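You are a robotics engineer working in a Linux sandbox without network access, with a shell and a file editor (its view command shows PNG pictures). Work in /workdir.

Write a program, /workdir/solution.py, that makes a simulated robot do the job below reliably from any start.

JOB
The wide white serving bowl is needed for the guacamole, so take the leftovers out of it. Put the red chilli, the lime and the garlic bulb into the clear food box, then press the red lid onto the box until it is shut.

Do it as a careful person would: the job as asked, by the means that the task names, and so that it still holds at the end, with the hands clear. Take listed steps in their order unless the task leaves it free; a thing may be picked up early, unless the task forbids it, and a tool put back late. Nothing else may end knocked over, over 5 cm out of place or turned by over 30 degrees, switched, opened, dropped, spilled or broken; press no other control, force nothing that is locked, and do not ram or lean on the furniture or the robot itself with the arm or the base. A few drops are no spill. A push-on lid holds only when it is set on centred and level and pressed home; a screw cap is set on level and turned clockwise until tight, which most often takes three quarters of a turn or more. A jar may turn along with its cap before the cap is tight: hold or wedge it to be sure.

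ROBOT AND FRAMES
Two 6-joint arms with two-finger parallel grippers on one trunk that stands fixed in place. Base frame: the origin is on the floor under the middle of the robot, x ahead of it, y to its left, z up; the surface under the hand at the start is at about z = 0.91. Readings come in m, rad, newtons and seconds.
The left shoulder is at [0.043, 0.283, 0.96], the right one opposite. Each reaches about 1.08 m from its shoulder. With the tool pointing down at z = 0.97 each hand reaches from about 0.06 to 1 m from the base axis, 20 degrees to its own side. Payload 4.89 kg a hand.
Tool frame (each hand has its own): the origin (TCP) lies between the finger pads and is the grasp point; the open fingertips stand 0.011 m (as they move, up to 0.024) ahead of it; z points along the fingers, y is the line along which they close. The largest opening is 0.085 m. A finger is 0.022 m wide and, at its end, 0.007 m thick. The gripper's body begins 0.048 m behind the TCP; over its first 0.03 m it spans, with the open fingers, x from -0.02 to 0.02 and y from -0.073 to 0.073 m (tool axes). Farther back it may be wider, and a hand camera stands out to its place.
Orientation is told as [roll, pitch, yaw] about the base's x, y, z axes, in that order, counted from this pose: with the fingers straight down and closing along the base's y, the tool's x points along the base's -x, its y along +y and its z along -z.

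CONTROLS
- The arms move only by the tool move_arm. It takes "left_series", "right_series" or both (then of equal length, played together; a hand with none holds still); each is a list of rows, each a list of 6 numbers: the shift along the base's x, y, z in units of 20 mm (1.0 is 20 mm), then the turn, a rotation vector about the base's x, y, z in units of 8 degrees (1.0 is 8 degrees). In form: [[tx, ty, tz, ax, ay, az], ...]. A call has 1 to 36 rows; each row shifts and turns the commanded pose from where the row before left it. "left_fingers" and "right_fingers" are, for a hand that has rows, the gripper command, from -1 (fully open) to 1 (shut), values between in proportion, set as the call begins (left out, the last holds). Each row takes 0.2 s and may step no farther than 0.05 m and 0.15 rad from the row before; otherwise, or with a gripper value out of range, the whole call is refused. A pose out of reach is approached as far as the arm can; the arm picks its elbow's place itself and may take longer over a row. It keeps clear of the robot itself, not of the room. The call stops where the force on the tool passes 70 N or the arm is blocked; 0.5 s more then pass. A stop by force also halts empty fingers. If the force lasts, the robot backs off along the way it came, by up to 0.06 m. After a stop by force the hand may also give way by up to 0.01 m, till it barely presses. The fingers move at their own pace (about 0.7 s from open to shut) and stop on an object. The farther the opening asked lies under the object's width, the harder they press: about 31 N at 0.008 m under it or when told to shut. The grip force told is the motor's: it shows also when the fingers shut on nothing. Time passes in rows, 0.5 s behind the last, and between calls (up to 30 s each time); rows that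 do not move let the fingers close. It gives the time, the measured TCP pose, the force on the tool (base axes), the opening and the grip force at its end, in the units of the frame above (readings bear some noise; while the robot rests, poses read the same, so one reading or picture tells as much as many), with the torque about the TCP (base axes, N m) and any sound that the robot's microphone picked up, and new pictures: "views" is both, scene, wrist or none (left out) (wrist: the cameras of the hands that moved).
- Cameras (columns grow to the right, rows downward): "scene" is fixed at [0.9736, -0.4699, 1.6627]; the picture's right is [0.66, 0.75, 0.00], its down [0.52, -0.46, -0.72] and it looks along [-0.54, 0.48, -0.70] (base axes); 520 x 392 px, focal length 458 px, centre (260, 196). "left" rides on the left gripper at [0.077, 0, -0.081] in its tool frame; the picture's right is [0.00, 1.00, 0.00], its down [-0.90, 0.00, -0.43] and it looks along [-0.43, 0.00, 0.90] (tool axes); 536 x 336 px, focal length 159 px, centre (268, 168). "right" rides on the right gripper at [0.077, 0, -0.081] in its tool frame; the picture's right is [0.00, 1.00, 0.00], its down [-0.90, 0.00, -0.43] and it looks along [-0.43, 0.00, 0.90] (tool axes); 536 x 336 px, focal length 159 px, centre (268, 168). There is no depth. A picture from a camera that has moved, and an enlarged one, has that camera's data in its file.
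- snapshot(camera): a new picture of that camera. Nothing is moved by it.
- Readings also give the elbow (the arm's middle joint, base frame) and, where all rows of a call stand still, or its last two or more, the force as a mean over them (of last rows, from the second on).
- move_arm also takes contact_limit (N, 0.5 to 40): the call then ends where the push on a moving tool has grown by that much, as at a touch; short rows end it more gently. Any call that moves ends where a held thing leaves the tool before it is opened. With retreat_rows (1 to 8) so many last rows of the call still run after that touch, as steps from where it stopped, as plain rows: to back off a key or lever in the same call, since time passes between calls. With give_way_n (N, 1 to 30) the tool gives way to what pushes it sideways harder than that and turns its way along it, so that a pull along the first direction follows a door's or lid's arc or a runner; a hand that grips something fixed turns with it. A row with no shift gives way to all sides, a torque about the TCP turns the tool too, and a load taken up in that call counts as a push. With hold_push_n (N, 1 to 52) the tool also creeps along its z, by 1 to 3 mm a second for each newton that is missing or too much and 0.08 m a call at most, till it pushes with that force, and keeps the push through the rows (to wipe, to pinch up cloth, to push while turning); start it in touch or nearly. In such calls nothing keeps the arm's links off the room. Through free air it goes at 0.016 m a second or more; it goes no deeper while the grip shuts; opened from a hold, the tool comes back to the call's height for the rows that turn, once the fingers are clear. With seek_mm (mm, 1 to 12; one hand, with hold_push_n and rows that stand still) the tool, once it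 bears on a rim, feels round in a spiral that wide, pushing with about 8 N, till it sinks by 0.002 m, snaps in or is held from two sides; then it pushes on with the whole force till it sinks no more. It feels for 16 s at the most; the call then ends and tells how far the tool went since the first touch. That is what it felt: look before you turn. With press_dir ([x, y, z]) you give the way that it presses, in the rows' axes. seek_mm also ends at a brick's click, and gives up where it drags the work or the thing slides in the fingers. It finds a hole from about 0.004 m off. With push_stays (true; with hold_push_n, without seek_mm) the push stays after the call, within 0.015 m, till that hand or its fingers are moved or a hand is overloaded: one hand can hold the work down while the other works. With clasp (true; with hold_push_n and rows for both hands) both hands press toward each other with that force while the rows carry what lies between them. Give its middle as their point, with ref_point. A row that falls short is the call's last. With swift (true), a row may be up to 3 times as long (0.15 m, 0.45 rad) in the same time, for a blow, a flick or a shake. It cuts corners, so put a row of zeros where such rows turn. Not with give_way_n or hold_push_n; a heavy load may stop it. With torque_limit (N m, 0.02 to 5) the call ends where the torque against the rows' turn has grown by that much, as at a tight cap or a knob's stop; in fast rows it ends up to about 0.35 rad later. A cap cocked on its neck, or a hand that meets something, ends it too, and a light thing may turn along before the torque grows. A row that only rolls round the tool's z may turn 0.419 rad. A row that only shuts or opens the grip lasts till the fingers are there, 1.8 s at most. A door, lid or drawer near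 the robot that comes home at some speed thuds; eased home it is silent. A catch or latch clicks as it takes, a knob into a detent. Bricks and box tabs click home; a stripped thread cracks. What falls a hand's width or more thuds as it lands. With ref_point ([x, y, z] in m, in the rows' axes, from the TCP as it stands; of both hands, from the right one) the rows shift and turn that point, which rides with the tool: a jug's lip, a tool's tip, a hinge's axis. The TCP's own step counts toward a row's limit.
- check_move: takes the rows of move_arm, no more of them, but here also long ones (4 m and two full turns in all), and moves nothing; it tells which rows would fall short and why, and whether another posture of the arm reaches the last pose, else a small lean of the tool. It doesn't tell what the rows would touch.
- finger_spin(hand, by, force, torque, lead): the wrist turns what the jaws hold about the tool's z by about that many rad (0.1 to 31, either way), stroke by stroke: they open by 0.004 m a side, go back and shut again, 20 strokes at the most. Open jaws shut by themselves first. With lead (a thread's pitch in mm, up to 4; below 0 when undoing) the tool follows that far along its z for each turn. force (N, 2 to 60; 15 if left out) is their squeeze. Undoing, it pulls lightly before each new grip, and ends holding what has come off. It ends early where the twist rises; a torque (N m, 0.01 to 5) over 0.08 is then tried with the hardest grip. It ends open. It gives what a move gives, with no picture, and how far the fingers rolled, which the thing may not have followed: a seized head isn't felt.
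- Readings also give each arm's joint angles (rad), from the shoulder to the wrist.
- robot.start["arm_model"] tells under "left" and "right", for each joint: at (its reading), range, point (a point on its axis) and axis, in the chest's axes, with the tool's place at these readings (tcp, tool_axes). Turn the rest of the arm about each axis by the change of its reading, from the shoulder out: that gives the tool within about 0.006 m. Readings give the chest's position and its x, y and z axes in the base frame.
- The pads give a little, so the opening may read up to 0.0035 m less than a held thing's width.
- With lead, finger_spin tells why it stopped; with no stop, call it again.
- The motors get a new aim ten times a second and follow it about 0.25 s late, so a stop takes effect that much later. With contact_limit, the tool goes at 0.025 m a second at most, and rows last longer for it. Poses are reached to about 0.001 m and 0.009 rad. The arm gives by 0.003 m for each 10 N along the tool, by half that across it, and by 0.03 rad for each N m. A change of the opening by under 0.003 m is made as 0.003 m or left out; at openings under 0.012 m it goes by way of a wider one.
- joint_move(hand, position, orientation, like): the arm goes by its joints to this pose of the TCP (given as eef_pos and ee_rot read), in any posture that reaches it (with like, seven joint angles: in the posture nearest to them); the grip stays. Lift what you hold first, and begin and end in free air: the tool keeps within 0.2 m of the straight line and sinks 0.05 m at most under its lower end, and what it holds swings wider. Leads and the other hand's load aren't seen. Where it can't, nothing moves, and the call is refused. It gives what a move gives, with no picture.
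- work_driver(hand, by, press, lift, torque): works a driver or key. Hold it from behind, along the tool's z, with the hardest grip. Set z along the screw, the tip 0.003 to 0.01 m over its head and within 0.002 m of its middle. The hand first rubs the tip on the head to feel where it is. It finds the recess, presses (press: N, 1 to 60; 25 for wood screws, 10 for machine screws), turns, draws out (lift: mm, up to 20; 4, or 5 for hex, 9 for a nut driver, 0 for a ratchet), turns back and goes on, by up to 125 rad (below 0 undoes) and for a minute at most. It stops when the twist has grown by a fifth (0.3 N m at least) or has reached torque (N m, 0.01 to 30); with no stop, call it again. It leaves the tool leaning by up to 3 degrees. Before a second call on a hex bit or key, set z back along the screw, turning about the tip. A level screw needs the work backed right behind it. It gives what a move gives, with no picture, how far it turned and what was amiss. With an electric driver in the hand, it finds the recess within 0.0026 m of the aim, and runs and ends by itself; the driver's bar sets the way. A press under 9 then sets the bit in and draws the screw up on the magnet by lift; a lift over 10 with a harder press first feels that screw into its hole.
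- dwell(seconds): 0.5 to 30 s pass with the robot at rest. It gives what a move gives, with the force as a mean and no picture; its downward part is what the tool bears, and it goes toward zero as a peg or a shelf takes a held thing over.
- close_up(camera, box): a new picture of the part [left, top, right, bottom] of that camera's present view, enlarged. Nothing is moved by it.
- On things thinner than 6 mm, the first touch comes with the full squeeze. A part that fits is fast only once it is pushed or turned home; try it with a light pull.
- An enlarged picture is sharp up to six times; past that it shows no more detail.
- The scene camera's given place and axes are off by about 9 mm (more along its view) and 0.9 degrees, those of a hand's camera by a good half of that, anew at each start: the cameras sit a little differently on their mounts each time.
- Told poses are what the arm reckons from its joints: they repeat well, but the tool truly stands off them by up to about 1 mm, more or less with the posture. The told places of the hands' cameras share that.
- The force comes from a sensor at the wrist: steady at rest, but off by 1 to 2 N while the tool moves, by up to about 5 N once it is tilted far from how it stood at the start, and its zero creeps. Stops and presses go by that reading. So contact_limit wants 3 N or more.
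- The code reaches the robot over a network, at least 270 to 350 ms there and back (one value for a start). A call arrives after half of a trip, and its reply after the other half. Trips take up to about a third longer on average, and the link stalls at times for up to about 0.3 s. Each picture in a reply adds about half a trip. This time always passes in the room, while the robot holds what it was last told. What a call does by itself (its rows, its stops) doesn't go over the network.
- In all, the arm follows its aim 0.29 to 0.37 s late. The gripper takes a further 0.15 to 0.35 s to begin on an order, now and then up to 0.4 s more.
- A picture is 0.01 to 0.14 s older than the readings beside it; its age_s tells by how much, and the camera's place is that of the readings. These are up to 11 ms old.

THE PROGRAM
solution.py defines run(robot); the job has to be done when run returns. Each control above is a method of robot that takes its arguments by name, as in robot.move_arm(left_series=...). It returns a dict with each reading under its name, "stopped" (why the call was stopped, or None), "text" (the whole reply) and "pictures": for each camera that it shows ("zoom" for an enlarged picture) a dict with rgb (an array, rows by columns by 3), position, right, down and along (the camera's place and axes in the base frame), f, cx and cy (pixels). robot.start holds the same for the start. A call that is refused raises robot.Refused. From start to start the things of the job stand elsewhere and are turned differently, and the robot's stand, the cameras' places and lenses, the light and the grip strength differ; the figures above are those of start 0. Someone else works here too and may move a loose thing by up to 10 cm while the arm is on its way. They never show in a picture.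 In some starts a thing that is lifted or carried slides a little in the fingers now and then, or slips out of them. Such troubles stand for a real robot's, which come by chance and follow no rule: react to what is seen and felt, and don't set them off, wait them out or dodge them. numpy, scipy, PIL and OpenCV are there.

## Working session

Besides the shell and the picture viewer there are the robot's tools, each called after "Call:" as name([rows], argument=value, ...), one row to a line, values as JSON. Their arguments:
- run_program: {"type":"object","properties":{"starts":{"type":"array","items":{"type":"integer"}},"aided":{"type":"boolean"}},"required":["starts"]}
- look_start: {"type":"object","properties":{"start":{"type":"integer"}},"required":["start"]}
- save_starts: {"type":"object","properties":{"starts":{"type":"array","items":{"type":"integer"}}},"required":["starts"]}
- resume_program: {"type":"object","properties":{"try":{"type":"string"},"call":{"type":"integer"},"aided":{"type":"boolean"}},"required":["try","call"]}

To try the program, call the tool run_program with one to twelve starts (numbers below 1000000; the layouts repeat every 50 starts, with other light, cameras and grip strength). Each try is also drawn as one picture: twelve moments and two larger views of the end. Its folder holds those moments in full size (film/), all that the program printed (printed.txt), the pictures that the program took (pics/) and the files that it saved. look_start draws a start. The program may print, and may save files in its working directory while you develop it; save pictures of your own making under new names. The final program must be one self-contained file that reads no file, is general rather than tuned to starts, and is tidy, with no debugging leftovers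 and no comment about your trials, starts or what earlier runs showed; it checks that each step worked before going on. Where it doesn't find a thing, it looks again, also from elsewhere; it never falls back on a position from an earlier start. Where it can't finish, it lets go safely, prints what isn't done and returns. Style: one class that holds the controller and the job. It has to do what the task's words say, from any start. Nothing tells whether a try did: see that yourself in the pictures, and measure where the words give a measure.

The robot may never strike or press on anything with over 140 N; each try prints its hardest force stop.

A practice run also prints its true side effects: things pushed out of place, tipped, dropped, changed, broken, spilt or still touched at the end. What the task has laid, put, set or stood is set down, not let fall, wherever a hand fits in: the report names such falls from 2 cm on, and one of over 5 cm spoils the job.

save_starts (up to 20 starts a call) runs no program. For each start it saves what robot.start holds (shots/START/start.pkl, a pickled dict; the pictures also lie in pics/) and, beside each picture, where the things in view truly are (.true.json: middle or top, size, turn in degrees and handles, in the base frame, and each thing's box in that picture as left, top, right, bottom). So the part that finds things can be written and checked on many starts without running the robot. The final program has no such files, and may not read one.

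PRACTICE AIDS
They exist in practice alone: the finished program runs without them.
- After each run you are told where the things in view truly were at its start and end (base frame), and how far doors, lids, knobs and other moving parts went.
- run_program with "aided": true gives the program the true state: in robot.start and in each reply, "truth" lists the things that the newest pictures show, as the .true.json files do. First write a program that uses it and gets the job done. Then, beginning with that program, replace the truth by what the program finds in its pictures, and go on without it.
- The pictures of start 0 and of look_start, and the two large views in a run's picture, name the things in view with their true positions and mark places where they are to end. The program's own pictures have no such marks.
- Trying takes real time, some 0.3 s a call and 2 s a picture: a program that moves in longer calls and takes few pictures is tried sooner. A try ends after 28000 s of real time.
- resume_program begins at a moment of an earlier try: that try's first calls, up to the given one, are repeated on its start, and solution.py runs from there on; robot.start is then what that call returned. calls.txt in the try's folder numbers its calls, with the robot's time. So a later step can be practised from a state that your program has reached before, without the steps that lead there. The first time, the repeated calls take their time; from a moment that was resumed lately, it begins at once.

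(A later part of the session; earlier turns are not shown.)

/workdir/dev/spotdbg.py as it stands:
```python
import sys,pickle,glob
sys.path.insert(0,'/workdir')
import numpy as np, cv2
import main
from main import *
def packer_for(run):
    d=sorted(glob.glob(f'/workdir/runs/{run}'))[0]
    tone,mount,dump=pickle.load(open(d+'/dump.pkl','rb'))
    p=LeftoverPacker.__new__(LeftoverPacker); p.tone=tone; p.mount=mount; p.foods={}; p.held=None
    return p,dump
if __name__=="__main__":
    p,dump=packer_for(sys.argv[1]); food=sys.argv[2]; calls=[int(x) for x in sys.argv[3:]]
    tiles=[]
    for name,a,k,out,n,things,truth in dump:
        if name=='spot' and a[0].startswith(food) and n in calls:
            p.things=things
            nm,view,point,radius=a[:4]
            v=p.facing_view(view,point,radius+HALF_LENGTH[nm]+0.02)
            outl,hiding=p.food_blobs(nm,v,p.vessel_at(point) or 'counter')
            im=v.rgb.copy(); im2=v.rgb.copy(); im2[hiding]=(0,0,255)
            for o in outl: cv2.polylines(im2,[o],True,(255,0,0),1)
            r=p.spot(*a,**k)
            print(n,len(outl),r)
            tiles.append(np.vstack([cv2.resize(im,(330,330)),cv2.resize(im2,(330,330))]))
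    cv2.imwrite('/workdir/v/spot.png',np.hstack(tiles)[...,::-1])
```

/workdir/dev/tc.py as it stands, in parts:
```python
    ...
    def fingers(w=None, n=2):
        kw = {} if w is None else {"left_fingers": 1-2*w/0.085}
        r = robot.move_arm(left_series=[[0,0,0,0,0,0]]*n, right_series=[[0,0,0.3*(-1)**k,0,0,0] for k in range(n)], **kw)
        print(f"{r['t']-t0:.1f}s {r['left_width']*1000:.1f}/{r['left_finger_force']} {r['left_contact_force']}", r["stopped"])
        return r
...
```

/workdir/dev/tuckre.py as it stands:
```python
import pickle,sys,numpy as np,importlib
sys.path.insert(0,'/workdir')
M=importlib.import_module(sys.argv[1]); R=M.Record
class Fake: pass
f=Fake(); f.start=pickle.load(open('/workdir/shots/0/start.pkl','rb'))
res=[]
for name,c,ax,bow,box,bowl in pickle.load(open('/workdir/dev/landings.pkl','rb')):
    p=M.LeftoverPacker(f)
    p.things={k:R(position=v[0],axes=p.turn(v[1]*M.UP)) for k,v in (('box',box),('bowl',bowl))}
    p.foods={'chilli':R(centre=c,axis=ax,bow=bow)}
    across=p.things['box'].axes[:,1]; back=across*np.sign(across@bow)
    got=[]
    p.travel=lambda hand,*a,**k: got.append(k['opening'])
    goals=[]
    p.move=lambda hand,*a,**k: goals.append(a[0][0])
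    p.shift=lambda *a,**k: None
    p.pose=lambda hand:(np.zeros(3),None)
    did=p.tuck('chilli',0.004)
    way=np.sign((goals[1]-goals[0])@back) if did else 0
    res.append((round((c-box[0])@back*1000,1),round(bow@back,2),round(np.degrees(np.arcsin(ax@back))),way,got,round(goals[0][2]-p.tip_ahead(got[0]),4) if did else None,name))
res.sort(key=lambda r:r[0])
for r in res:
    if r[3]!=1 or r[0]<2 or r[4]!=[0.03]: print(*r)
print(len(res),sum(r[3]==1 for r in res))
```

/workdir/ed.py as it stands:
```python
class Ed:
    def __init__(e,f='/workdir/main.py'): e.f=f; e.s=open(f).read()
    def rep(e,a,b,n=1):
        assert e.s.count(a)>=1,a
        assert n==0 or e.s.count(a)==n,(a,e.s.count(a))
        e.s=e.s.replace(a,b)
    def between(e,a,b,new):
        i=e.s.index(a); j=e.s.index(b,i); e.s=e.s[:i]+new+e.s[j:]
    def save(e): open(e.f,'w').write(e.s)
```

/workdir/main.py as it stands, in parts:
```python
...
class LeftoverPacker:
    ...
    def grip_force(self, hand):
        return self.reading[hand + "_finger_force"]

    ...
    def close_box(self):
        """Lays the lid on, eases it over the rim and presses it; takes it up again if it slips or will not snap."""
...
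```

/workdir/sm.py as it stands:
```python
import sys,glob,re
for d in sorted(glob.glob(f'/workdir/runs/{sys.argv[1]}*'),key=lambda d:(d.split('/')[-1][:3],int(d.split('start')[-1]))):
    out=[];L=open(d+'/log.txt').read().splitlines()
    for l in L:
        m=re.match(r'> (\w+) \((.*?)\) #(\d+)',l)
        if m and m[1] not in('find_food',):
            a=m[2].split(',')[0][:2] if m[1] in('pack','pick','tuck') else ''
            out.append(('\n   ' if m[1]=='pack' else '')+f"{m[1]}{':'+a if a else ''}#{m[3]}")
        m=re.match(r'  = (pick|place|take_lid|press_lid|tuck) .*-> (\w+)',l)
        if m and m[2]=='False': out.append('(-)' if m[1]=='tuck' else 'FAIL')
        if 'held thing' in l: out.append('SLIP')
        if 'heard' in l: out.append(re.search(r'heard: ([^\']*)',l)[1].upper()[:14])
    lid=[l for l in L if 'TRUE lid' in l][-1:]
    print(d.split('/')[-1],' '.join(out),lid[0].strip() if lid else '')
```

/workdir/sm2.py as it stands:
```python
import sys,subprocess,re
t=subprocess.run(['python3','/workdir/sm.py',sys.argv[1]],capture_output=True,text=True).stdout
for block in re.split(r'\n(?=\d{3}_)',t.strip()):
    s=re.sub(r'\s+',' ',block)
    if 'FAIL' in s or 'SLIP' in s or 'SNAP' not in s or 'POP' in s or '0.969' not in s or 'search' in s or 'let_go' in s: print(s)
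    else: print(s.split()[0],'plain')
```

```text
>                 score = 0.1 * spare - 0.08 * abs(along - 0.024) - 0.3 * abs(aside) - awkward
906,907c961,963
<                     if score + min(room, GRASP_ROOM) > best.score:
<                         best = Record(score=score + min(room, GRASP_ROOM), position=position, axes=axes, opening=opening, width=width, room=room)
>                     score += min(room, GRASP_ROOM)
>                     if score > best.score:
>                         best = Record(score=score, position=position, axes=axes, opening=opening, width=width, room=room)
913c969
<         """Closes the fingers in steps until they press hard enough; tells whether something of this width is between them."""
>         """Closes the fingers in steps until they press hard enough; tells whether they have something between them."""
934c990,991
<                 self.held = Record(name=name, hand=hand, pose=self.within(food, *self.pose(hand)), taken_at=self.aim[hand])
>                 pose = self.within(food, *self.pose(hand))
>                 self.held = Record(name=name, hand=hand, pose=pose, taken_at=self.aim[hand])
945,946c1002,1004
<         grasps = {name: self.plan_grasp(name, hand) for name, food in self.foods.items() if name != wanted and self.vessel_at(food.centre) == "bowl"}
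<         name = max(grasps, key=lambda name: min(grasps[name].room, GRASP_ROOM) - 0.25 * (norm(self.foods[name].centre - point) - RADIUS[name]))
>         grasps = {name: self.plan_grasp(name, hand) for name in self.foods_in("bowl") if name != wanted}
>         gaps = {name: norm(self.foods[name].centre - point) - RADIUS[name] for name in grasps}
>         name = max(grasps, key=lambda name: min(grasps[name].room, GRASP_ROOM) - 0.25 * gaps[name])
952c1010,1011
<             room = min(self.room_at(name, position, spin @ grasp.axes, grasp.width, grasp.width + RELEASE_GAP), self.food_clearance(place, name) - RADIUS[name])
>             room = min(self.room_at(name, position, spin @ grasp.axes, grasp.width, grasp.width + RELEASE_GAP),
>                        self.food_clearance(place, name) - RADIUS[name])
1000c1059
<         """A function that tells how low a rigid set of points can come over places in the box, keeping a margin sideways."""
>         """A function that tells how low a rigid set of points can come over places in the box, with a side margin."""
1003c1062,1063
<         heights = np.where(self.outward("bowl", grid) < 0.008, BOWL_RIM, np.interp(self.outward("box", grid) + margin, *INSIDES["box"].T))
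>         inside_box = np.interp(self.outward("box", grid) + margin, *INSIDES["box"].T)
>         heights = np.where(self.outward("bowl", grid) < 0.008, BOWL_RIM, inside_box)
1010c1070,1071
<             cells = np.round((places[:, None, :2] + points[:, :2] - grid[0, 0, :2]) / 0.001).astype(int).clip(0, min(heights.shape) - 1)
>             cells = np.round((places[:, None, :2] + points[:, :2] - grid[0, 0, :2]) / 0.001).astype(int)
>             cells = cells.clip(0, min(heights.shape) - 1)
1024c1085
<         """How well places in the box suit a food: the chilli belongs with its back to a side, the lime at the chilli's thick end."""
>         """How well places in the box suit a food: the chilli's back belongs at a side, the lime at its thick end."""
1034c1095
<         """Where and how to set the held food down: lowest in the box, flat on its floor, and leaving room for what follows."""
>         """Where and how to set the held food down: low in the box, flat on its floor, leaving room for what follows."""
1040,1041c1101,1102
<         local = self.grid((-0.004, 0.005, -0.016, 0.017) if thin else (-0.044, 0.045, -0.012, 0.013), 0.002, 0).reshape(-1, 3)
<         places = box.position + local @ box.axes.T
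>         area = (-0.004, 0.005, -0.016, 0.017) if thin else (-0.044, 0.045, -0.012, 0.013)
>         places = box.position + self.grid(area, 0.002, 0).reshape(-1, 3) @ box.axes.T
1051c1112,1113
<             costs = fall + 2 * np.maximum(fall - 0.012, 0) + 1.5 * perch + 0.008 * norm(tilt) - self.worth(name, food, places - box.position)
>             costs = fall + 2 * np.maximum(fall - 0.012, 0) + 1.5 * perch + 0.008 * norm(tilt)
>             costs -= self.worth(name, food, places - box.position)
1068c1130,1131
<         seen = self.spot(held.name, self.close_up(held.hand, expected.centre, HALF_LENGTH[held.name] + 0.02), expected.centre, 0.03, expected)
>         view = self.close_up(held.hand, expected.centre, HALF_LENGTH[held.name] + 0.02)
>         seen = self.spot(held.name, view, expected.centre, 0.03, expected)
1077c1140,1141
<             self.look_down(hand, self.things["box"].position, BOX_RIM + 0.19, self.yaw_of(hand, release.position, release.axes))
>             yaw = self.yaw_of(hand, release.position, release.axes)
>             self.look_down(hand, self.things["box"].position, BOX_RIM + 0.19, yaw)
1100c1164
<         """The push that brings a food against the box's wall in this direction, with the fingertips as low as there is room for."""
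>         """The push that brings a food against the box's wall this way, with the fingertips as low as there is room."""
1118,1120c1182,1185
<             cost = heights[k] + 3 * max(0, above) + 0.01 * norm(tilt) + 0.2 * slack - 0.012 * food.bow @ way + 0.008 * narrow
<             cost += 0.0003 * self.yaw_change(hand, start, axes)
<             if cost < best.cost and above < 0.6 * RADIUS[name] and all(self.reaches(hand, place, axes) for place in (over, start, end)):
>             cost = heights[k] + 3 * max(0, above) + 0.01 * norm(tilt) + 0.2 * slack - 0.012 * food.bow @ way
>             cost += 0.008 * narrow + 0.0003 * self.yaw_change(hand, start, axes)
>             in_reach = all(self.reaches(hand, place, axes) for place in (over, start, end))
>             if cost < best.cost and above < 0.6 * RADIUS[name] and in_reach:
1125c1190
<         """Pushes the chilli to a side of the box, its back to the wall if it can, or the lime to an end; tells whether it pushed."""
>         """Pushes the chilli to a side of the box, or the lime to an end; tells whether it pushed."""
1146c1211,1212
<         far = {hand: max(norm((point - self.base[hand])[:2]) for point in (self.foods[name].centre, self.things["box"].position)) for hand in SIDE}
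>         points = self.foods[name].centre, self.things["box"].position
>         far = {hand: max(norm((point - self.base[hand])[:2]) for point in points) for hand in SIDE}
1158c1224
<             crowded = sum(self.vessel_at(self.foods[other].centre) == "bowl" for other in self.foods) > 1 and self.vessel_at(grasp.position) == "bowl"
>             crowded = len(self.foods_in("bowl")) > 1 and self.vessel_at(grasp.position) == "bowl"
1174c1240,1241
<             if norm(self.things["box"].position - box.position) > 0.004 or norm(self.foods[name].centre - centre) < 0.003:
>             box_moved = norm(self.things["box"].position - box.position) > 0.004
>             if box_moved or norm(self.foods[name].centre - centre) < 0.003:
1195c1262,1263
<         if abs(lid.position[2] + corners @ lid.axes[2] - LID_SHUT).max() < 0.005 and self.vessel_at(lid.position) != "bowl":
>         down = abs(lid.position[2] + corners @ lid.axes[2] - LID_SHUT).max() < 0.005
>         if down and self.vessel_at(lid.position) != "bowl":
1202c1270
<         """The hand and the grip on a long side of the lid's rim that let it be taken up and laid on the box most upright."""
>         """The hand and the grip on a long side of the lid's rim that take it up and lay it on the box most upright."""
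1205c1273,1274
<         for hand, side, flip, lean, end in product(SIDE, (-1, 1), (0, np.pi), np.radians([0, -8, 8, -16, 16, -24, 24]), (0, np.pi)):
>         leans = np.radians([0, -8, 8, -16, 16, -24, 24])
>         for hand, side, flip, lean, end in product(SIDE, (-1, 1), (0, np.pi), leans, (0, np.pi)):
1210c1279
<             if not all(self.reaches(hand, position + lift * UP, axes) for position, axes in poses for lift in (0, 0.025)):
>             if not all(self.reaches(hand, place + lift * UP, axes) for place, axes in poses for lift in (0, 0.025)):
1215c1284,1285
<             cost += 40 * max(0, 0.006 - self.clearance(self.hand_points(LID_OPENING) @ poses[0][1].T + poses[0][0], None).min())
>             room = self.clearance(self.hand_points(LID_OPENING) @ poses[0][1].T + poses[0][0], None).min()
>             cost += 40 * max(0, 0.006 - room)
1236c1306,1307
<         if not self.measure("lid", self.view(hand, self.snapshot(hand))) or norm(self.things["lid"].position - lid.position) > 0.015:
>         seen = self.measure("lid", self.view(hand, self.snapshot(hand)))
>         if not seen or norm(self.things["lid"].position - lid.position) > 0.015:
1258c1329
<         """The pose on the counter, near this one and with its heading, in which the lid is clear of the box and the bowl."""
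>         """The pose on the counter, near this one and turned alike, in which the lid is clear of box and bowl."""
1274c1345,1346
<         for part in np.linspace(0, 1, 2 + int(max(norm(lid.position - start.position) / 0.025, abs(yaws[1] - yaws[0]) / 0.1))):
>         count = int(max(norm(lid.position - start.position) / 0.025, abs(yaws[1] - yaws[0]) / 0.1))
>         for part in np.linspace(0, 1, 2 + count):
1277,1278c1349,1351
<             box_gap, bowl_gap = (self.outward(name, pose.position + rim @ pose.axes.T).min() for name in ("box", "bowl"))
<             needed = BOWL_RIM + 0.015 if bowl_gap < 0.008 else BOX_RIM + 0.015 if box_gap < 0.025 or bowl_gap < 0.06 else 0
>             box_gap, bowl_gap = (self.outward(name, pose.position + rim @ pose.axes.T).min() for name in INSIDES)
>             near = box_gap < 0.025 or bowl_gap < 0.06
>             needed = BOWL_RIM + 0.015 if bowl_gap < 0.008 else BOX_RIM + 0.015 if near else 0
1280c1353,1355
<             goals += [self.reachable(hand, *self.tool_for(grip, Record(position=np.append(at.position[:2], height), axes=at.axes))) for at in stations]
>             for station in stations:
>                 raised = Record(position=np.append(station.position[:2], height), axes=station.axes)
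>                 goals.append(self.reachable(hand, *self.tool_for(grip, raised)))
1293c1368
<         """Lays the held lid on the box, aligned by a picture that shows both; without one it puts the lid back and seeks the box."""
>         """Lays the held lid on the box, aligned by a picture of both; without one it puts it back and seeks the box."""
1319c1394
<         """Pushes a lid that hangs askew from its low side, so that its high side drops over the rim too; tells whether it pushed."""
>         """Pushes a skewed lid from its low side, so that its high side drops over the rim; tells whether it pushed."""
1332c1407,1408
<             touching = edge - np.cross(UP, way) * (tips @ np.cross(UP, way)).mean() - way * (tips @ way).max() - UP * tips[:, 2].min()
>             aside = np.cross(UP, way)
>             touching = edge - aside * (tips @ aside).mean() - way * (tips @ way).max() - UP * tips[:, 2].min()
1349c1425
<         """Presses on the middle of the lid with shut fingers; tells whether it snapped home and stays there with the hand away."""
>         """Presses on the lid's middle with shut fingers; tells whether it snapped home and stays with the hand away."""
1366c1442
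<         """Lays the lid on the box, eases it over the rim and presses it; takes it up again if it slips away or will not snap."""
>         """Lays the lid on, eases it over the rim and presses it; takes it up again if it slips or will not snap."""
1393c1469
<         """Calibrates the hand cameras on the counter's pattern and gets a first fix on the box, the bowl and the lid."""
>         """Calibrates the hand cameras on the counter's pattern and gets a first fix on box, bowl and lid."""
1397c1473,1475
<                 self.play({hand: self.path(hand, [(np.array([x, side * y, COUNTER + height]), self.attitude(side * yaw))], 0.045) for hand, side in SIDE.items()})
>                 goals = {hand: (np.array([x, side * y, COUNTER + height]), self.attitude(side * yaw))
>                          for hand, side in SIDE.items()}
>                 self.play({hand: self.path(hand, [goal], 0.045) for hand, goal in goals.items()})
```

```bash
cd /workdir && python3 - <<'EOF'
from ed import Ed
e=Ed()
e.rep('''best = Record(score=score, position=position, axes=axes, opening=opening, width=width, room=room)''','''best = Record(score=score, position=position, axes=axes,
                                      opening=opening, width=width, room=room)''')
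e.rep('except (RuntimeError, self.robot.Refused) as trouble:','except (RuntimeError, ValueError, self.robot.Refused) as trouble:')
e.save()
EOF
awk 'length($0)>120 {print NR": "$0}' main.py; python3 -m pyflakes main.py 2>&1 | head; cat mk.sh; cat dev/wrap.py; (time python3 dev/tuckre.py main) 2>&1 | tail -5; (time python3 dev/gre2.py 07) 2>&1 | tail -8
```

```text
python3.13: No module named pyflakes
#!/bin/sh
cat /workdir/main.py /workdir/dev/wrap.py > /workdir/solution.py && python3 -m py_compile /workdir/solution.py


# ---- development wrapper
import time as _time, pickle as _pickle
_LOG = open("log.txt", "w")
def _fmt(v):
    if isinstance(v, np.ndarray):
        return str(np.round(v, 4).tolist()) if v.size <= 3 else (f"R(h={np.degrees(np.arctan2(v[1,0],v[0,0])):.1f},z={np.round(v[:,2],2).tolist()})" if v.shape == (3, 3) else f"arr{v.shape}")
    if isinstance(v, Record):
        return "view" if hasattr(v, "rgb") else "{" + " ".join(f"{k}={_fmt(x)}" for k, x in vars(v).items()) + "}"
    if isinstance(v, (float, np.floating)):
        return f"{v:.4f}"
    if isinstance(v, (tuple, list)):
        return "(" + ",".join(_fmt(x) for x in v[:4]) + ")"
        return "{" + " ".join(str(k) for k in v) + "}"
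    return str(v)
class _Spy:
    def __init__(self, robot):
        self._r = robot; self.start = robot.start; self.Refused = robot.Refused; self.truth = {}; self.n = 0; self.t = 0; self.seen = set(); self.last = {}
    def __getattr__(self, name):
        def call(**kw):
            r = getattr(self._r, name)(**kw); self.n += 1; self.t = r.get("t", self.t)
            for x in r.get("truth") or []:
                key = (x.get("centre"), x.get("yaw"), x.get("tilt"))
                if x["name"] not in self.seen:
                    self.seen.add(x["name"]); print("      THING", x["name"], x.get("centre"), x.get("size"), x.get("foot_top_z"), file=_LOG)
                if x["name"] in ("chilli", "lime", "garlic bulb", "food box", "lid", "serving bowl") and self.truth.get(x["name"]) != key:
                    self.truth[x["name"]] = key; print(f"      TRUE {x['name']} {key}", file=_LOG)
            if name == "move_arm":
                h = "left" if "left_series" in kw else "right"
                now = np.array(r[h+'_eef_pos']); was = self.last.get(h, np.array(self.start[h+'_eef_pos']))
                err = np.round((now - was - 0.02 * np.array(kw[h+'_series'])[:, :3].sum(0)) * 1000, 1).tolist()
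                self.last = {s: np.array(r[s+'_eef_pos']) for s in SIDE}
                heard = [l for l in r["text"].splitlines() if l.startswith("heard")]
                print(f"    #{self.n} t={self.t} {h[0]} rows={len(kw[h+'_series'])} {r[h+'_eef_pos']} {r[h+'_ee_rot']} w={r[h+'_width']}/{r[h+'_finger_force']} F={r[h+'_contact_force']} {str(r['stopped'] or '')[:48] + (r['stopped'] or '')[-_TAIL:]} {heard or ''} E={err}", file=_LOG)
            _LOG.flush()
            return r
        return call
_DUMP = []; _TAIL = 1
def _trace(name):
    inner = getattr(LeftoverPacker, name)
    def outer(self, *a, **k):
        if name in _ENTER:
            print(f"> {name} {_fmt(a[:2])} #{self.robot.n}", file=_LOG)
        out = inner(self, *a, **k)
        if name == "check_pinch":
            g = self.held.grip; print("  grip", _fmt(g.position), np.round(np.degrees(Rotation.from_matrix(g.axes @ TOOL_DOWN).as_euler("ZYX")), 2), file=_LOG)
        print(f"  = {name} {a[0] if a and isinstance(a[0], str) else ''} -> {_fmt(out)}", file=_LOG); _LOG.flush()
        if name in ("spot", "fit_outline") and _SAVE:
            _DUMP.append((name, a, k, out, self.robot.n, dict(self.things), dict(self.robot.truth)))
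        return out
    setattr(LeftoverPacker, name, outer)
_SAVE = True
_ENTER = ("pack", "pick", "place", "tuck", "find_food", "search_counter", "take_lid", "lay_lid", "nudge_lid", "press_lid", "let_go", "set_aside")
for _n in _ENTER + ("spot", "fit_outline", "plan_grasp", "plan_release", "plan_tuck", "calibrate", "plan_pinch", "check_pinch", "off_seat", "rough_lid"):
    if hasattr(LeftoverPacker, _n):
        _trace(_n)
def run(robot):
    packer = LeftoverPacker(_Spy(robot))
    try:
        packer.run()
    finally:
        _pickle.dump((packer.tone, packer.mount, _DUMP), open("dump.pkl", "wb"))
        print("sim time", packer.robot.t, "calls", packer.robot.n)
92 86

real	0m57.237s
user	0m49.946s
sys	0m7.449s
072_start21 169 right None 0.012 None 0.008 None
072_start21 179 right None 0.13 None 0.008 None
072_start21 181 right None 0.04 None 0.006 None
072_start21 185 right None 0.012 None 0.006 None

real	0m33.187s
user	0m38.752s
sys	0m3.407s
```

```bash
cd /workdir && cat dev/gre2.py; python3 - <<'EOF'
import ast,builtins
src=open('main.py').read(); t=ast.parse(src)
# crude unused/undefined check
cls=[n for n in t.body if isinstance(n,ast.ClassDef)][0]
meths=[f.name for f in cls.body if isinstance(f,ast.FunctionDef)]
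attrs={n.attr for n in ast.walk(t) if isinstance(n,ast.Attribute)}
print('unused methods',[m for m in meths if m not in attrs])
glob=set()
for n in t.body:
    if isinstance(n,ast.Assign):
        for x in ast.walk(n.targets[0]):
            if isinstance(x,ast.Name): glob.add(x.id)
    if isinstance(n,(ast.Import,ast.ImportFrom)):
        for a in n.names: glob.add(a.asname or a.name)
loads={n.id for n in ast.walk(t) if isinstance(n,ast.Name) and isinstance(n.ctx,ast.Load)}
print('unused globals',glob-loads)
for f in cls.body:
    if isinstance(f,ast.FunctionDef):
        st={n.id for n in ast.walk(f) if isinstance(n,ast.Name) and isinstance(n.ctx,ast.Store)}|{a.arg for n in ast.walk(f) if isinstance(n,ast.arguments) for a in n.args+([n.vararg] if n.vararg else [])+([n.kwarg] if n.kwarg else [])}|{n.name for n in ast.walk(f) if isinstance(n,(ast.FunctionDef,ast.ExceptHandler)) and n is not f}
        ld={n.id for n in ast.walk(f) if isinstance(n,ast.Name) and isinstance(n.ctx,ast.Load)}
        und=ld-st-glob-set(dir(builtins)); un=st-ld-{'_','self'}
        if und or un: print(f.name,'undefined',und,'unused',un)
        for n in ast.walk(f):
            if isinstance(n,ast.Attribute) and isinstance(n.value,ast.Name) and n.value.id=='self' and n.attr not in meths and n.attr not in ('robot','reading','heard','aim','base','mount','camera_axes','tone','things','foods','held','missed_at','undone'): print('attr',f.name,n.attr)
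EOF
```

```text
import sys; sys.path.insert(0,'/workdir/dev')
from spotdbg import *
import os
from multiprocessing import Pool
FOOD='garlic'
def one(run):
    try: p,dump=packer_for(run)
    except Exception as e: return []
    rows=[]
    for item in dump:
        if len(item)!=7: return []
        name,a,k,out,n,things,truth=item
        if name=='spot' and a[0].startswith(FOOD) and a[0] in truth:
            p.things=things
            if p.vessel_at(a[2])=='bowl': continue
            r=p.spot(*a,**k); t=np.array(truth[a[0]][0],float)
            d=lambda f: None if f is None else round(float(np.linalg.norm((f.centre-t)[:2])),3)
            rows.append((run,n,a[1].camera,str(p.vessel_at(a[2])),a[3],d(out),d(r),None if out is None or r is None else round(float(np.linalg.norm(out.centre-r.centre)),3)))
    return rows
runs=sorted(os.path.basename(d) for pat in sys.argv[1:] for d in glob.glob(f'/workdir/runs/{pat}*') if os.path.exists(d+'/dump.pkl'))
with Pool(2) as P: R=sum(P.map(one,runs),[])
print(len(R), 'found before', sum(r[5] is not None for r in R), 'now', sum(r[6] is not None for r in R))
both=[r for r in R if r[7] is not None]
print('mean error', np.mean([r[5] for r in both]), np.mean([r[6] for r in both]))
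for r in R:
    if (r[5] is None)!=(r[6] is None) or (r[6] or 0)>0.02 or (r[7] or 0)>0.005: print(*r)
unused methods ['__init__']
unused globals set()
move undefined {'step', 'opening', 'touch'} unused set()
```

```bash
cd /workdir && python3 dev/gre2.py 072 073 2>&1 | head -5; ./mk.sh && cp main.py main_074.py
```

```text
304 found before 56 now 66
mean error 0.0038571428571428576 0.004089285714285715
072_start21 121 right None 0.13 None 0.011 None
072_start21 121 right None 0.13 0.013 0.007 0.02
072_start21 123 right None 0.04 None 0.007 None
```

Call:
run_program(starts=[168,169,170,171,172,173,174,175,176,177,178,179], aided=true)

```text
start 168: the program ran to its end; ended at 323 s after 142 calls; force stops 0; side effects: none; picture: runs/074_start168/film.png
truly, at the start (base frame, m): chilli middle [0.644, 0.204, 0.928], turned -108.0 degrees; food box middle [0.523, -0.12, 0.94], turned -83.0 degrees; lime middle [0.615, 0.227, 0.941], turned -34.0 degrees; garlic bulb middle [0.595, 0.183, 0.948], turned -41.0 degrees; serving bowl middle [0.64, 0.2, 0.96], turned -90.0 degrees; lid middle [0.58, -0.409, 0.918], turned -90.0 degrees
truly, at the end (base frame, m): chilli middle [0.547, -0.113, 0.921], turned -77.0 degrees; food box middle [0.523, -0.122, 0.94], turned -83.0 degrees; lime middle [0.522, -0.156, 0.937], turned 4.0 degrees; garlic bulb middle [0.517, -0.094, 0.94], turned -1.0 degrees; potato masher middle [0.66, 0.57, 0.94], turned -90.0 degrees; fork middle [0.74, 0.57, 0.921], turned -90.0 degrees
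sim time 322.9 calls 142

start 169: the program ran to its end; ended at 315 s after 135 calls; force stops 0; side effects: none; picture: runs/074_start169/film.png
truly, at the start (base frame, m): chilli middle [0.694, 0.204, 0.928], turned -108.0 degrees; food box middle [0.69, -0.049, 0.94], turned -166.0 degrees; lime middle [0.665, 0.227, 0.941], turned -34.0 degrees; garlic bulb middle [0.645, 0.183, 0.948], turned -41.0 degrees; serving bowl middle [0.69, 0.2, 0.96], turned -90.0 degrees
truly, at the end (base frame, m): chilli middle [0.697, -0.073, 0.92], turned -163.0 degrees; food box middle [0.69, -0.049, 0.94], turned -166.0 degrees; lime middle [0.654, -0.053, 0.938], turned 92.0 degrees; garlic bulb middle [0.723, -0.044, 0.944], turned 65.0 degrees; potato masher middle [0.71, 0.57, 0.94], turned -90.0 degrees
truly, parts that move: fourth worktop cupboard drawer slides from 0 (shut) to 340 (open) mm: 0 at the start, 0 to 0 on the way, 0 at the end; third worktop cupboard drawer slides from 0 (shut) to 340 (open) mm: 0 at the start, 0 to 0 on the way, 0 at the end
sim time 315.2 calls 135

start 170: the program ran to its end; ended at 333 s after 146 calls; force stops 0; side effects: none; picture: runs/074_start170/film.png
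truly, at the start (base frame, m): chilli middle [0.644, 0.204, 0.928], turned -108.0 degrees; food box middle [0.559, -0.085, 0.94], turned -109.0 degrees; lime middle [0.615, 0.227, 0.941], turned -34.0 degrees; garlic bulb middle [0.595, 0.183, 0.948], turned -41.0 degrees; serving bowl middle [0.64, 0.2, 0.96], turned -90.0 degrees; lid middle [0.58, -0.379, 0.918], turned -90.0 degrees
truly, at the end (base frame, m): chilli middle [0.578, -0.1, 0.923], turned -109.0 degrees; food box middle [0.556, -0.089, 0.94], turned -106.0 degrees; lime middle [0.543, -0.111, 0.938], turned -35.0 degrees; garlic bulb middle [0.561, -0.06, 0.942], turned -39.0 degrees; potato masher middle [0.66, 0.57, 0.94], turned -90.0 degrees; fork middle [0.74, 0.57, 0.921], turned -90.0 degrees
sim time 332.9 calls 146

start 171: the program ran to its end; ended at 444 s after 169 calls; force stops 0; side effects: none; picture: runs/074_start171/film.png
truly, at the start (base frame, m): chilli middle [0.744, 0.154, 0.928], turned -108.0 degrees; food box middle [0.8, -0.128, 0.94], turned 10.0 degrees; lime middle [0.715, 0.177, 0.941], turned -34.0 degrees; garlic bulb middle [0.695, 0.133, 0.948], turned -41.0 degrees; lid middle [0.649, -0.26, 0.918], turned -90.0 degrees; serving bowl middle [0.74, 0.15, 0.96], turned -90.0 degrees
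truly, at the end (base frame, m): chilli middle [0.784, -0.108, 0.922], turned -169.0 degrees; food box middle [0.793, -0.131, 0.94], turned 10.0 degrees; lime middle [0.769, -0.141, 0.938], turned -82.0 degrees; garlic bulb middle [0.829, -0.131, 0.94], turned 23.0 degrees; potato masher middle [0.76, 0.52, 0.94], turned -90.0 degrees
sim time 443.6 calls 169

start 172: the program ran to its end; ended at 321 s after 135 calls; force stops 0; side effects: none; picture: runs/074_start172/film.png
truly, at the start (base frame, m): chilli middle [0.644, 0.204, 0.928], turned -108.0 degrees; food box middle [0.742, -0.067, 0.94], turned 68.0 degrees; lime middle [0.615, 0.227, 0.941], turned -34.0 degrees; garlic bulb middle [0.595, 0.183, 0.948], turned -41.0 degrees; serving bowl middle [0.64, 0.2, 0.96], turned -90.0 degrees; lid middle [0.58, -0.171, 0.918], turned -90.0 degrees
truly, at the end (base frame, m): chilli middle [0.763, -0.086, 0.922], turned -117.0 degrees; food box middle [0.742, -0.07, 0.94], turned 69.0 degrees; lime middle [0.723, -0.098, 0.937], turned 2.0 degrees; garlic bulb middle [0.745, -0.042, 0.94], turned -27.0 degrees; potato masher middle [0.66, 0.57, 0.94], turned -90.0 degrees; fork middle [0.74, 0.57, 0.921], turned -90.0 degrees
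sim time 320.9 calls 135

start 173: the program ran to its end; ended at 330 s after 142 calls; force stops 0; side effects: none; picture: runs/074_start173/film.png
truly, at the start (base frame, m): chilli middle [0.694, 0.204, 0.928], turned -108.0 degrees; food box middle [0.529, -0.097, 0.94], turned -169.0 degrees; lime middle [0.665, 0.227, 0.941], turned -34.0 degrees; garlic bulb middle [0.645, 0.183, 0.948], turned -41.0 degrees; serving bowl middle [0.69, 0.2, 0.96], turned -90.0 degrees; lid middle [0.712, -0.21, 0.918], turned -90.0 degrees
truly, at the end (base frame, m): chilli middle [0.533, -0.118, 0.923], turned -161.0 degrees; food box middle [0.525, -0.098, 0.94], turned -168.0 degrees; lime middle [0.495, -0.098, 0.938], turned 90.0 degrees; garlic bulb middle [0.56, -0.084, 0.944], turned 90.0 degrees; potato masher middle [0.71, 0.57, 0.94], turned -90.0 degrees
sim time 329.9 calls 142

start 174: the program ran to its end; ended at 416 s after 187 calls; force stops 0; side effects: none; picture: runs/074_start174/film.png
truly, at the start (base frame, m): chilli middle [0.644, 0.204, 0.928], turned -108.0 degrees; food box middle [0.43, -0.097, 0.94], turned 6.0 degrees; lime middle [0.615, 0.227, 0.941], turned -34.0 degrees; garlic bulb middle [0.595, 0.183, 0.948], turned -41.0 degrees; lid middle [0.58, -0.324, 0.918], turned -90.0 degrees; serving bowl middle [0.64, 0.2, 0.96], turned -90.0 degrees; black phone middle [0.778, -0.254, 0.914], turned -85.0 degrees
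truly, at the end (base frame, m): chilli middle [0.419, -0.125, 0.921], turned -175.0 degrees; food box middle [0.422, -0.1, 0.94], turned 6.0 degrees; lime middle [0.394, -0.097, 0.938], turned 113.0 degrees; garlic bulb middle [0.451, -0.09, 0.94], turned -170.0 degrees; potato masher middle [0.66, 0.57, 0.94], turned -90.0 degrees; fork middle [0.74, 0.57, 0.921], turned -90.0 degrees
sim time 415.6 calls 187

start 175: the program ran to its end; ended at 400 s after 172 calls; force stops 0; side effects: none; picture: runs/074_start175/film.png
truly, at the start (base frame, m): chilli middle [0.744, 0.204, 0.928], turned -108.0 degrees; food box middle [0.664, -0.063, 0.94], turned 142.0 degrees; lime middle [0.715, 0.227, 0.941], turned -34.0 degrees; garlic bulb middle [0.695, 0.183, 0.948], turned -41.0 degrees; lid middle [0.68, -0.257, 0.918], turned -90.0 degrees
truly, at the end (base frame, m): chilli middle [0.656, -0.086, 0.922], turned 147.0 degrees; food box middle [0.664, -0.063, 0.94], turned 142.0 degrees; lime middle [0.638, -0.034, 0.938], turned -72.0 degrees; garlic bulb middle [0.681, -0.071, 0.94], turned -145.0 degrees; potato masher middle [0.76, 0.57, 0.94], turned -90.0 degrees
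truly, parts that move: third worktop cupboard drawer slides from 0 (shut) to 340 (open) mm: 0 at the start, 0 to 0 on the way, 0 at the end; fourth worktop cupboard drawer slides from 0 (shut) to 340 (open) mm: 0 at the start, 0 to 0 on the way, 0 at the end
sim time 399.8 calls 172

start 176: the program ran to its end; ended at 399 s after 172 calls; force stops 0; side effects: none; picture: runs/074_start176/film.png
truly, at the start (base frame, m): chilli middle [0.694, 0.204, 0.928], turned -108.0 degrees; food box middle [0.661, -0.046, 0.94], turned 65.0 degrees; lime middle [0.665, 0.227, 0.941], turned -34.0 degrees; garlic bulb middle [0.645, 0.183, 0.948], turned -41.0 degrees; serving bowl middle [0.69, 0.2, 0.96], turned -90.0 degrees; lid middle [0.63, -0.305, 0.918], turned -90.0 degrees
truly, at the end (base frame, m): chilli middle [0.686, -0.051, 0.922], turned -111.0 degrees; food box middle [0.663, -0.045, 0.94], turned 64.0 degrees; lime middle [0.642, -0.073, 0.938], turned 14.0 degrees; garlic bulb middle [0.68, -0.028, 0.94], turned -158.0 degrees; potato masher middle [0.71, 0.57, 0.94], turned -90.0 degrees
sim time 399.1 calls 172

start 177: the program ran to its end; ended at 306 s after 135 calls; force stops 0; side effects: none; picture: runs/074_start177/film.png
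truly, at the start (base frame, m): chilli middle [0.644, 0.204, 0.928], turned -108.0 degrees; food box middle [0.673, -0.005, 0.94], turned 165.0 degrees; lime middle [0.615, 0.227, 0.941], turned -34.0 degrees; garlic bulb middle [0.595, 0.183, 0.948], turned -41.0 degrees; serving bowl middle [0.64, 0.2, 0.96], turned -90.0 degrees; potato masher middle [0.66, 0.57, 0.94], turned -90.0 degrees
truly, at the end (base frame, m): chilli middle [0.658, -0.025, 0.922], turned 168.0 degrees; food box middle [0.664, -0.002, 0.94], turned 167.0 degrees; lime middle [0.641, 0.009, 0.938], turned 76.0 degrees; garlic bulb middle [0.692, -0.002, 0.94], turned -108.0 degrees; potato masher middle [0.66, 0.57, 0.94], turned -90.0 degrees; fork middle [0.74, 0.57, 0.921], turned -90.0 degrees
sim time 305.6 calls 135

start 178: the program ran to its end; ended at 317 s after 135 calls; force stops 0; side effects: none; picture: runs/074_start178/film.png
truly, at the start (base frame, m): chilli middle [0.694, 0.204, 0.928], turned -108.0 degrees; food box middle [0.492, -0.069, 0.94], turned 172.0 degrees; lime middle [0.665, 0.227, 0.941], turned -34.0 degrees; garlic bulb middle [0.645, 0.183, 0.948], turned -41.0 degrees; lid middle [0.63, -0.398, 0.918], turned -90.0 degrees
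truly, at the end (base frame, m): chilli middle [0.498, -0.046, 0.923], turned -7.0 degrees; food box middle [0.493, -0.069, 0.94], turned 173.0 degrees; lime middle [0.524, -0.081, 0.939], turned 76.0 degrees; garlic bulb middle [0.475, -0.073, 0.94], turned 42.0 degrees; potato masher middle [0.71, 0.57, 0.94], turned -90.0 degrees
truly, parts that move: fourth worktop cupboard drawer slides from 0 (shut) to 340 (open) mm: 0 at the start, 0 to 0 on the way, 0 at the end; third worktop cupboard drawer slides from 0 (shut) to 340 (open) mm: 0 at the start, 0 to 0 on the way, 0 at the end
sim time 317.2 calls 135

start 179: the program ran to its end; ended at 352 s after 153 calls; force stops 0; side effects: none; picture: runs/074_start179/film.png
truly, at the start (base frame, m): chilli middle [0.644, 0.154, 0.928], turned -108.0 degrees; food box middle [0.709, -0.114, 0.94], turned 145.0 degrees; lime middle [0.615, 0.177, 0.941], turned -34.0 degrees; garlic bulb middle [0.595, 0.133, 0.948], turned -41.0 degrees; lid middle [0.507, -0.26, 0.918], turned -90.0 degrees; black phone middle [0.778, -0.304, 0.914], turned -85.0 degrees; serving bowl middle [0.64, 0.15, 0.96], turned -90.0 degrees
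truly, at the end (base frame, m): chilli middle [0.687, -0.123, 0.923], turned 141.0 degrees; food box middle [0.706, -0.106, 0.94], turned 145.0 degrees; lime middle [0.687, -0.086, 0.938], turned 55.0 degrees; garlic bulb middle [0.73, -0.115, 0.94], turned -141.0 degrees; potato masher middle [0.66, 0.52, 0.94], turned -90.0 degrees; fork middle [0.74, 0.52, 0.921], turned -90.0 degrees
sim time 351.5 calls 153
```

```bash
cd /workdir && python3 sm2.py 074; python3 dev/gz2.py 074 2>&1 | tail -14; for d in runs/074_*; do grep "TRUE lid" $d/log.txt | tail -1; done
```

```text
074_start168 plain
074_start169 plain
074_start170 pack:ch#9 set_aside#12 pick:ga#12 pick:ch#28 place#36 tuck:ch#49 pack:li#57 pick:li#60 place#68 tuck:li#81 pack:ga#89 pick:ga#92 place#100 take_lid#116 lay_lid#122 SLIP take_lid#127 lay_lid#133 press_lid#141 SNAP TRUE lid ([0.556, -0.089, 0.969], -106.0, 0)
074_start171 plain
074_start172 plain
074_start173 plain
074_start174 pack:ch#9 set_aside#12 pick:ga#12 pick:ch#28 place#36 tuck:ch#49 tuck:ch#57 (-) pack:li#57 pick:li#60 place#68 tuck:li#81 pack:ga#89 pick:ga#92 place#100 take_lid#123 lay_lid#129 SLIP take_lid#134 lay_lid#140 SLIP take_lid#145 FAIL take_lid#157 lay_lid#163 SLIP nudge_lid#175 press_lid#182 SNAP TRUE lid ([0.422, -0.1, 0.969], 6.0, 0)
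074_start175 plain
074_start176 plain
074_start177 plain
074_start178 plain
074_start179 pack:ch#9 set_aside#13 pick:ga#13 pick:ch#28 place#36 tuck:ch#49 tuck:ch#57 (-) pack:li#57 pick:li#60 place#68 tuck:li#81 pack:ga#89 pick:ga#92 place#100 take_lid#116 lay_lid#122 SLIP take_lid#127 lay_lid#133 nudge_lid#141 press_lid#148 SNAP TRUE lid ([0.706, -0.106, 0.969], -35.0, 0)
0.944 45 g (-33, 4) li (36, -5) ch (0, 25) ang 2 bow 0.99 074_start169
0.944 53 g (-37, -6) li (29, -6) ch (-3, 22) ang 5 bow 0.52 074_start173
0.942 24 g (-30, -3) li (25, -6) ch (4, 25) ang -3 bow 0.59 074_start170
0.94 1 g (-29, -4) li (34, -5) ch (-6, 25) ang 10 bow 0.98 074_start168
0.94 0 g (-35, -7) li (25, -6) ch (5, 24) ang -4 bow 0.99 074_start171
0.94 0 g (-28, -8) li (32, -8) ch (6, 25) ang -6 bow 0.66 074_start172
0.94 0 g (-30, -6) li (29, -6) ch (6, 25) ang -2 bow 0.99 074_start174
0.94 1 g (-19, -3) li (39, -6) ch (-7, 24) ang 7 bow 0.53 074_start175
0.94 93 g (-23, 8) li (33, -7) ch (-5, 23) ang 8 bow 0.65 074_start176
0.94 0 g (-27, -6) li (25, -6) ch (1, 24) ang 0 bow 0.55 074_start177
0.94 2 g (-17, -6) li (32, -8) ch (2, 23) ang -2 bow 0.44 074_start178
0.94 0 g (-25, -6) li (27, -5) ch (6, 25) ang -5 bow 0.49 074_start179
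inward bows
12
      TRUE lid ([0.523, -0.122, 0.969], -83.0, 0)
      TRUE lid ([0.69, -0.049, 0.969], -166.0, 0)
      TRUE lid ([0.556, -0.089, 0.969], -106.0, 0)
      TRUE lid ([0.793, -0.131, 0.969], -170.0, 0)
      TRUE lid ([0.742, -0.07, 0.969], -111.0, 0)
      TRUE lid ([0.525, -0.098, 0.969], -168.0, 0)
      TRUE lid ([0.422, -0.1, 0.969], 6.0, 0)
      TRUE lid ([0.664, -0.063, 0.969], -38.0, 0)
      TRUE lid ([0.663, -0.045, 0.969], -116.0, 0)
      TRUE lid ([0.664, -0.002, 0.969], -13.0, 0)
      TRUE lid ([0.493, -0.069, 0.969], -7.0, 0)
      TRUE lid ([0.706, -0.106, 0.969], -35.0, 0)
```

View /workdir/runs/074_start174/film.png

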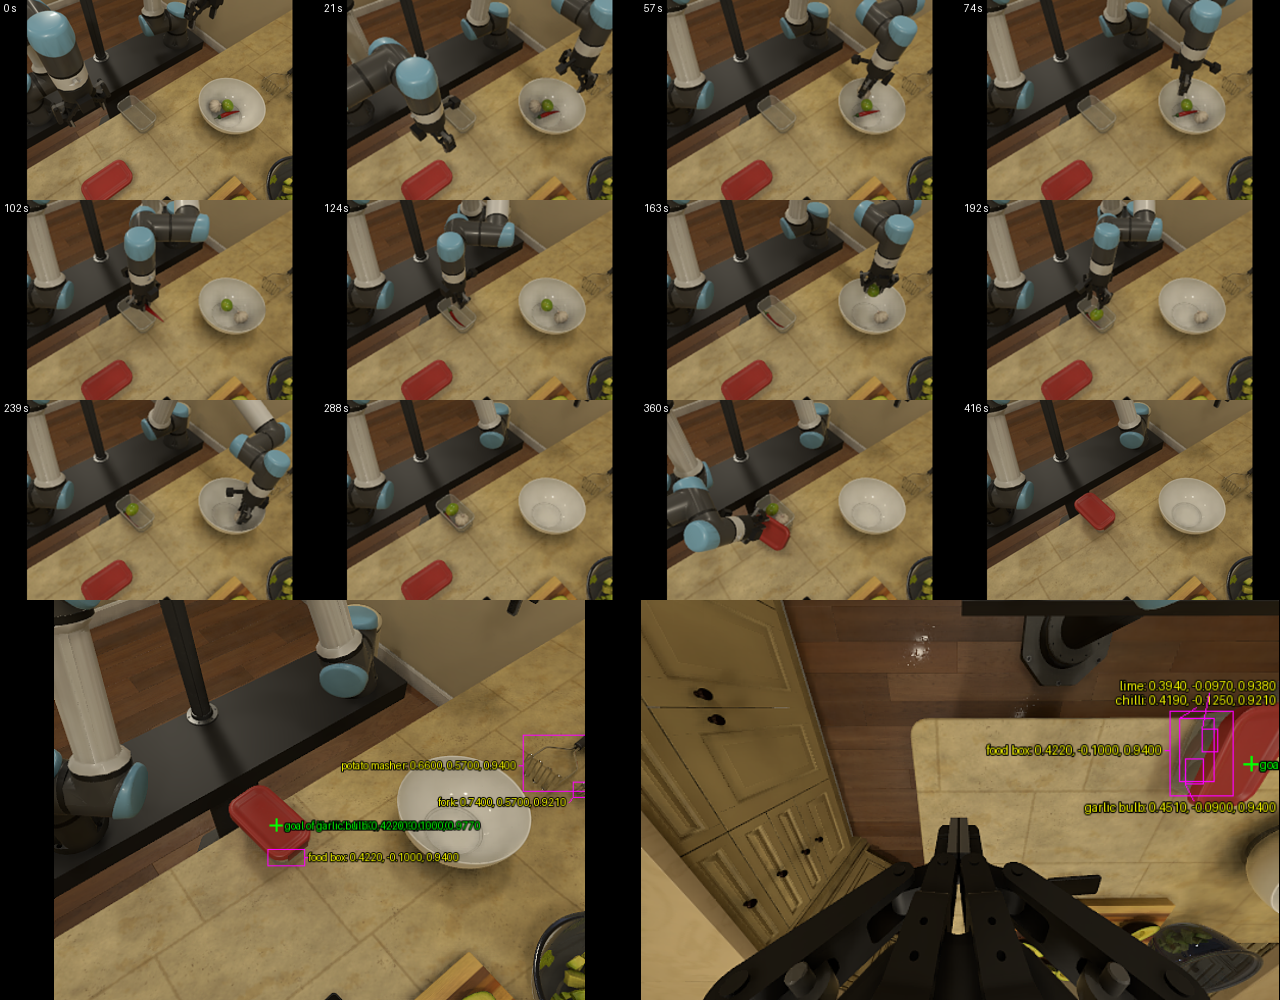

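```bash
cd /workdir && python3 - <<'EOF'
from ed import Ed
e=Ed()
e.rep('''        if self.grip_force(held.hand) < 0.5 or self.opening(held.hand) < 0.006:
            self.held = None
''','''        if self.grip_force(held.hand) < 0.5 or self.opening(held.hand) < 0.006:
            print(f"The {held.name} slipped out of the fingers.")
            self.held = None
''')
e.rep('''            self.close_box()
        except''','''            self.close_box()
            print("The chilli, the lime and the garlic bulb are in the box, and its lid is shut.")
        except''')
e.save()
EOF
cp main.py solution.py && cp main.py main_075.py && python3 -m py_compile solution.py && grep -n "truth\|open(\|pickle\|_LOG" solution.py; tail -22 solution.py
```

```text
            if found.score > 0.55:
                self.things[name] = self.fit_outline(name, views, found)
        for name in INSIDES:
            if name not in self.things:
                self.locate(name, "left")

    def run(self):
        try:
            self.look_around()
            for name in FOODS:
                self.pack(name)
            self.close_box()
            print("The chilli, the lime and the garlic bulb are in the box, and its lid is shut.")
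        except (RuntimeError, ValueError, self.robot.Refused) as trouble:
            print(f"Stopped, because {trouble}. Not done: {', '.join(self.undone)}.")
            self.let_go()
        for hand in SIDE:
            self.park(hand)


def run(robot):
    LeftoverPacker(robot).run()
```

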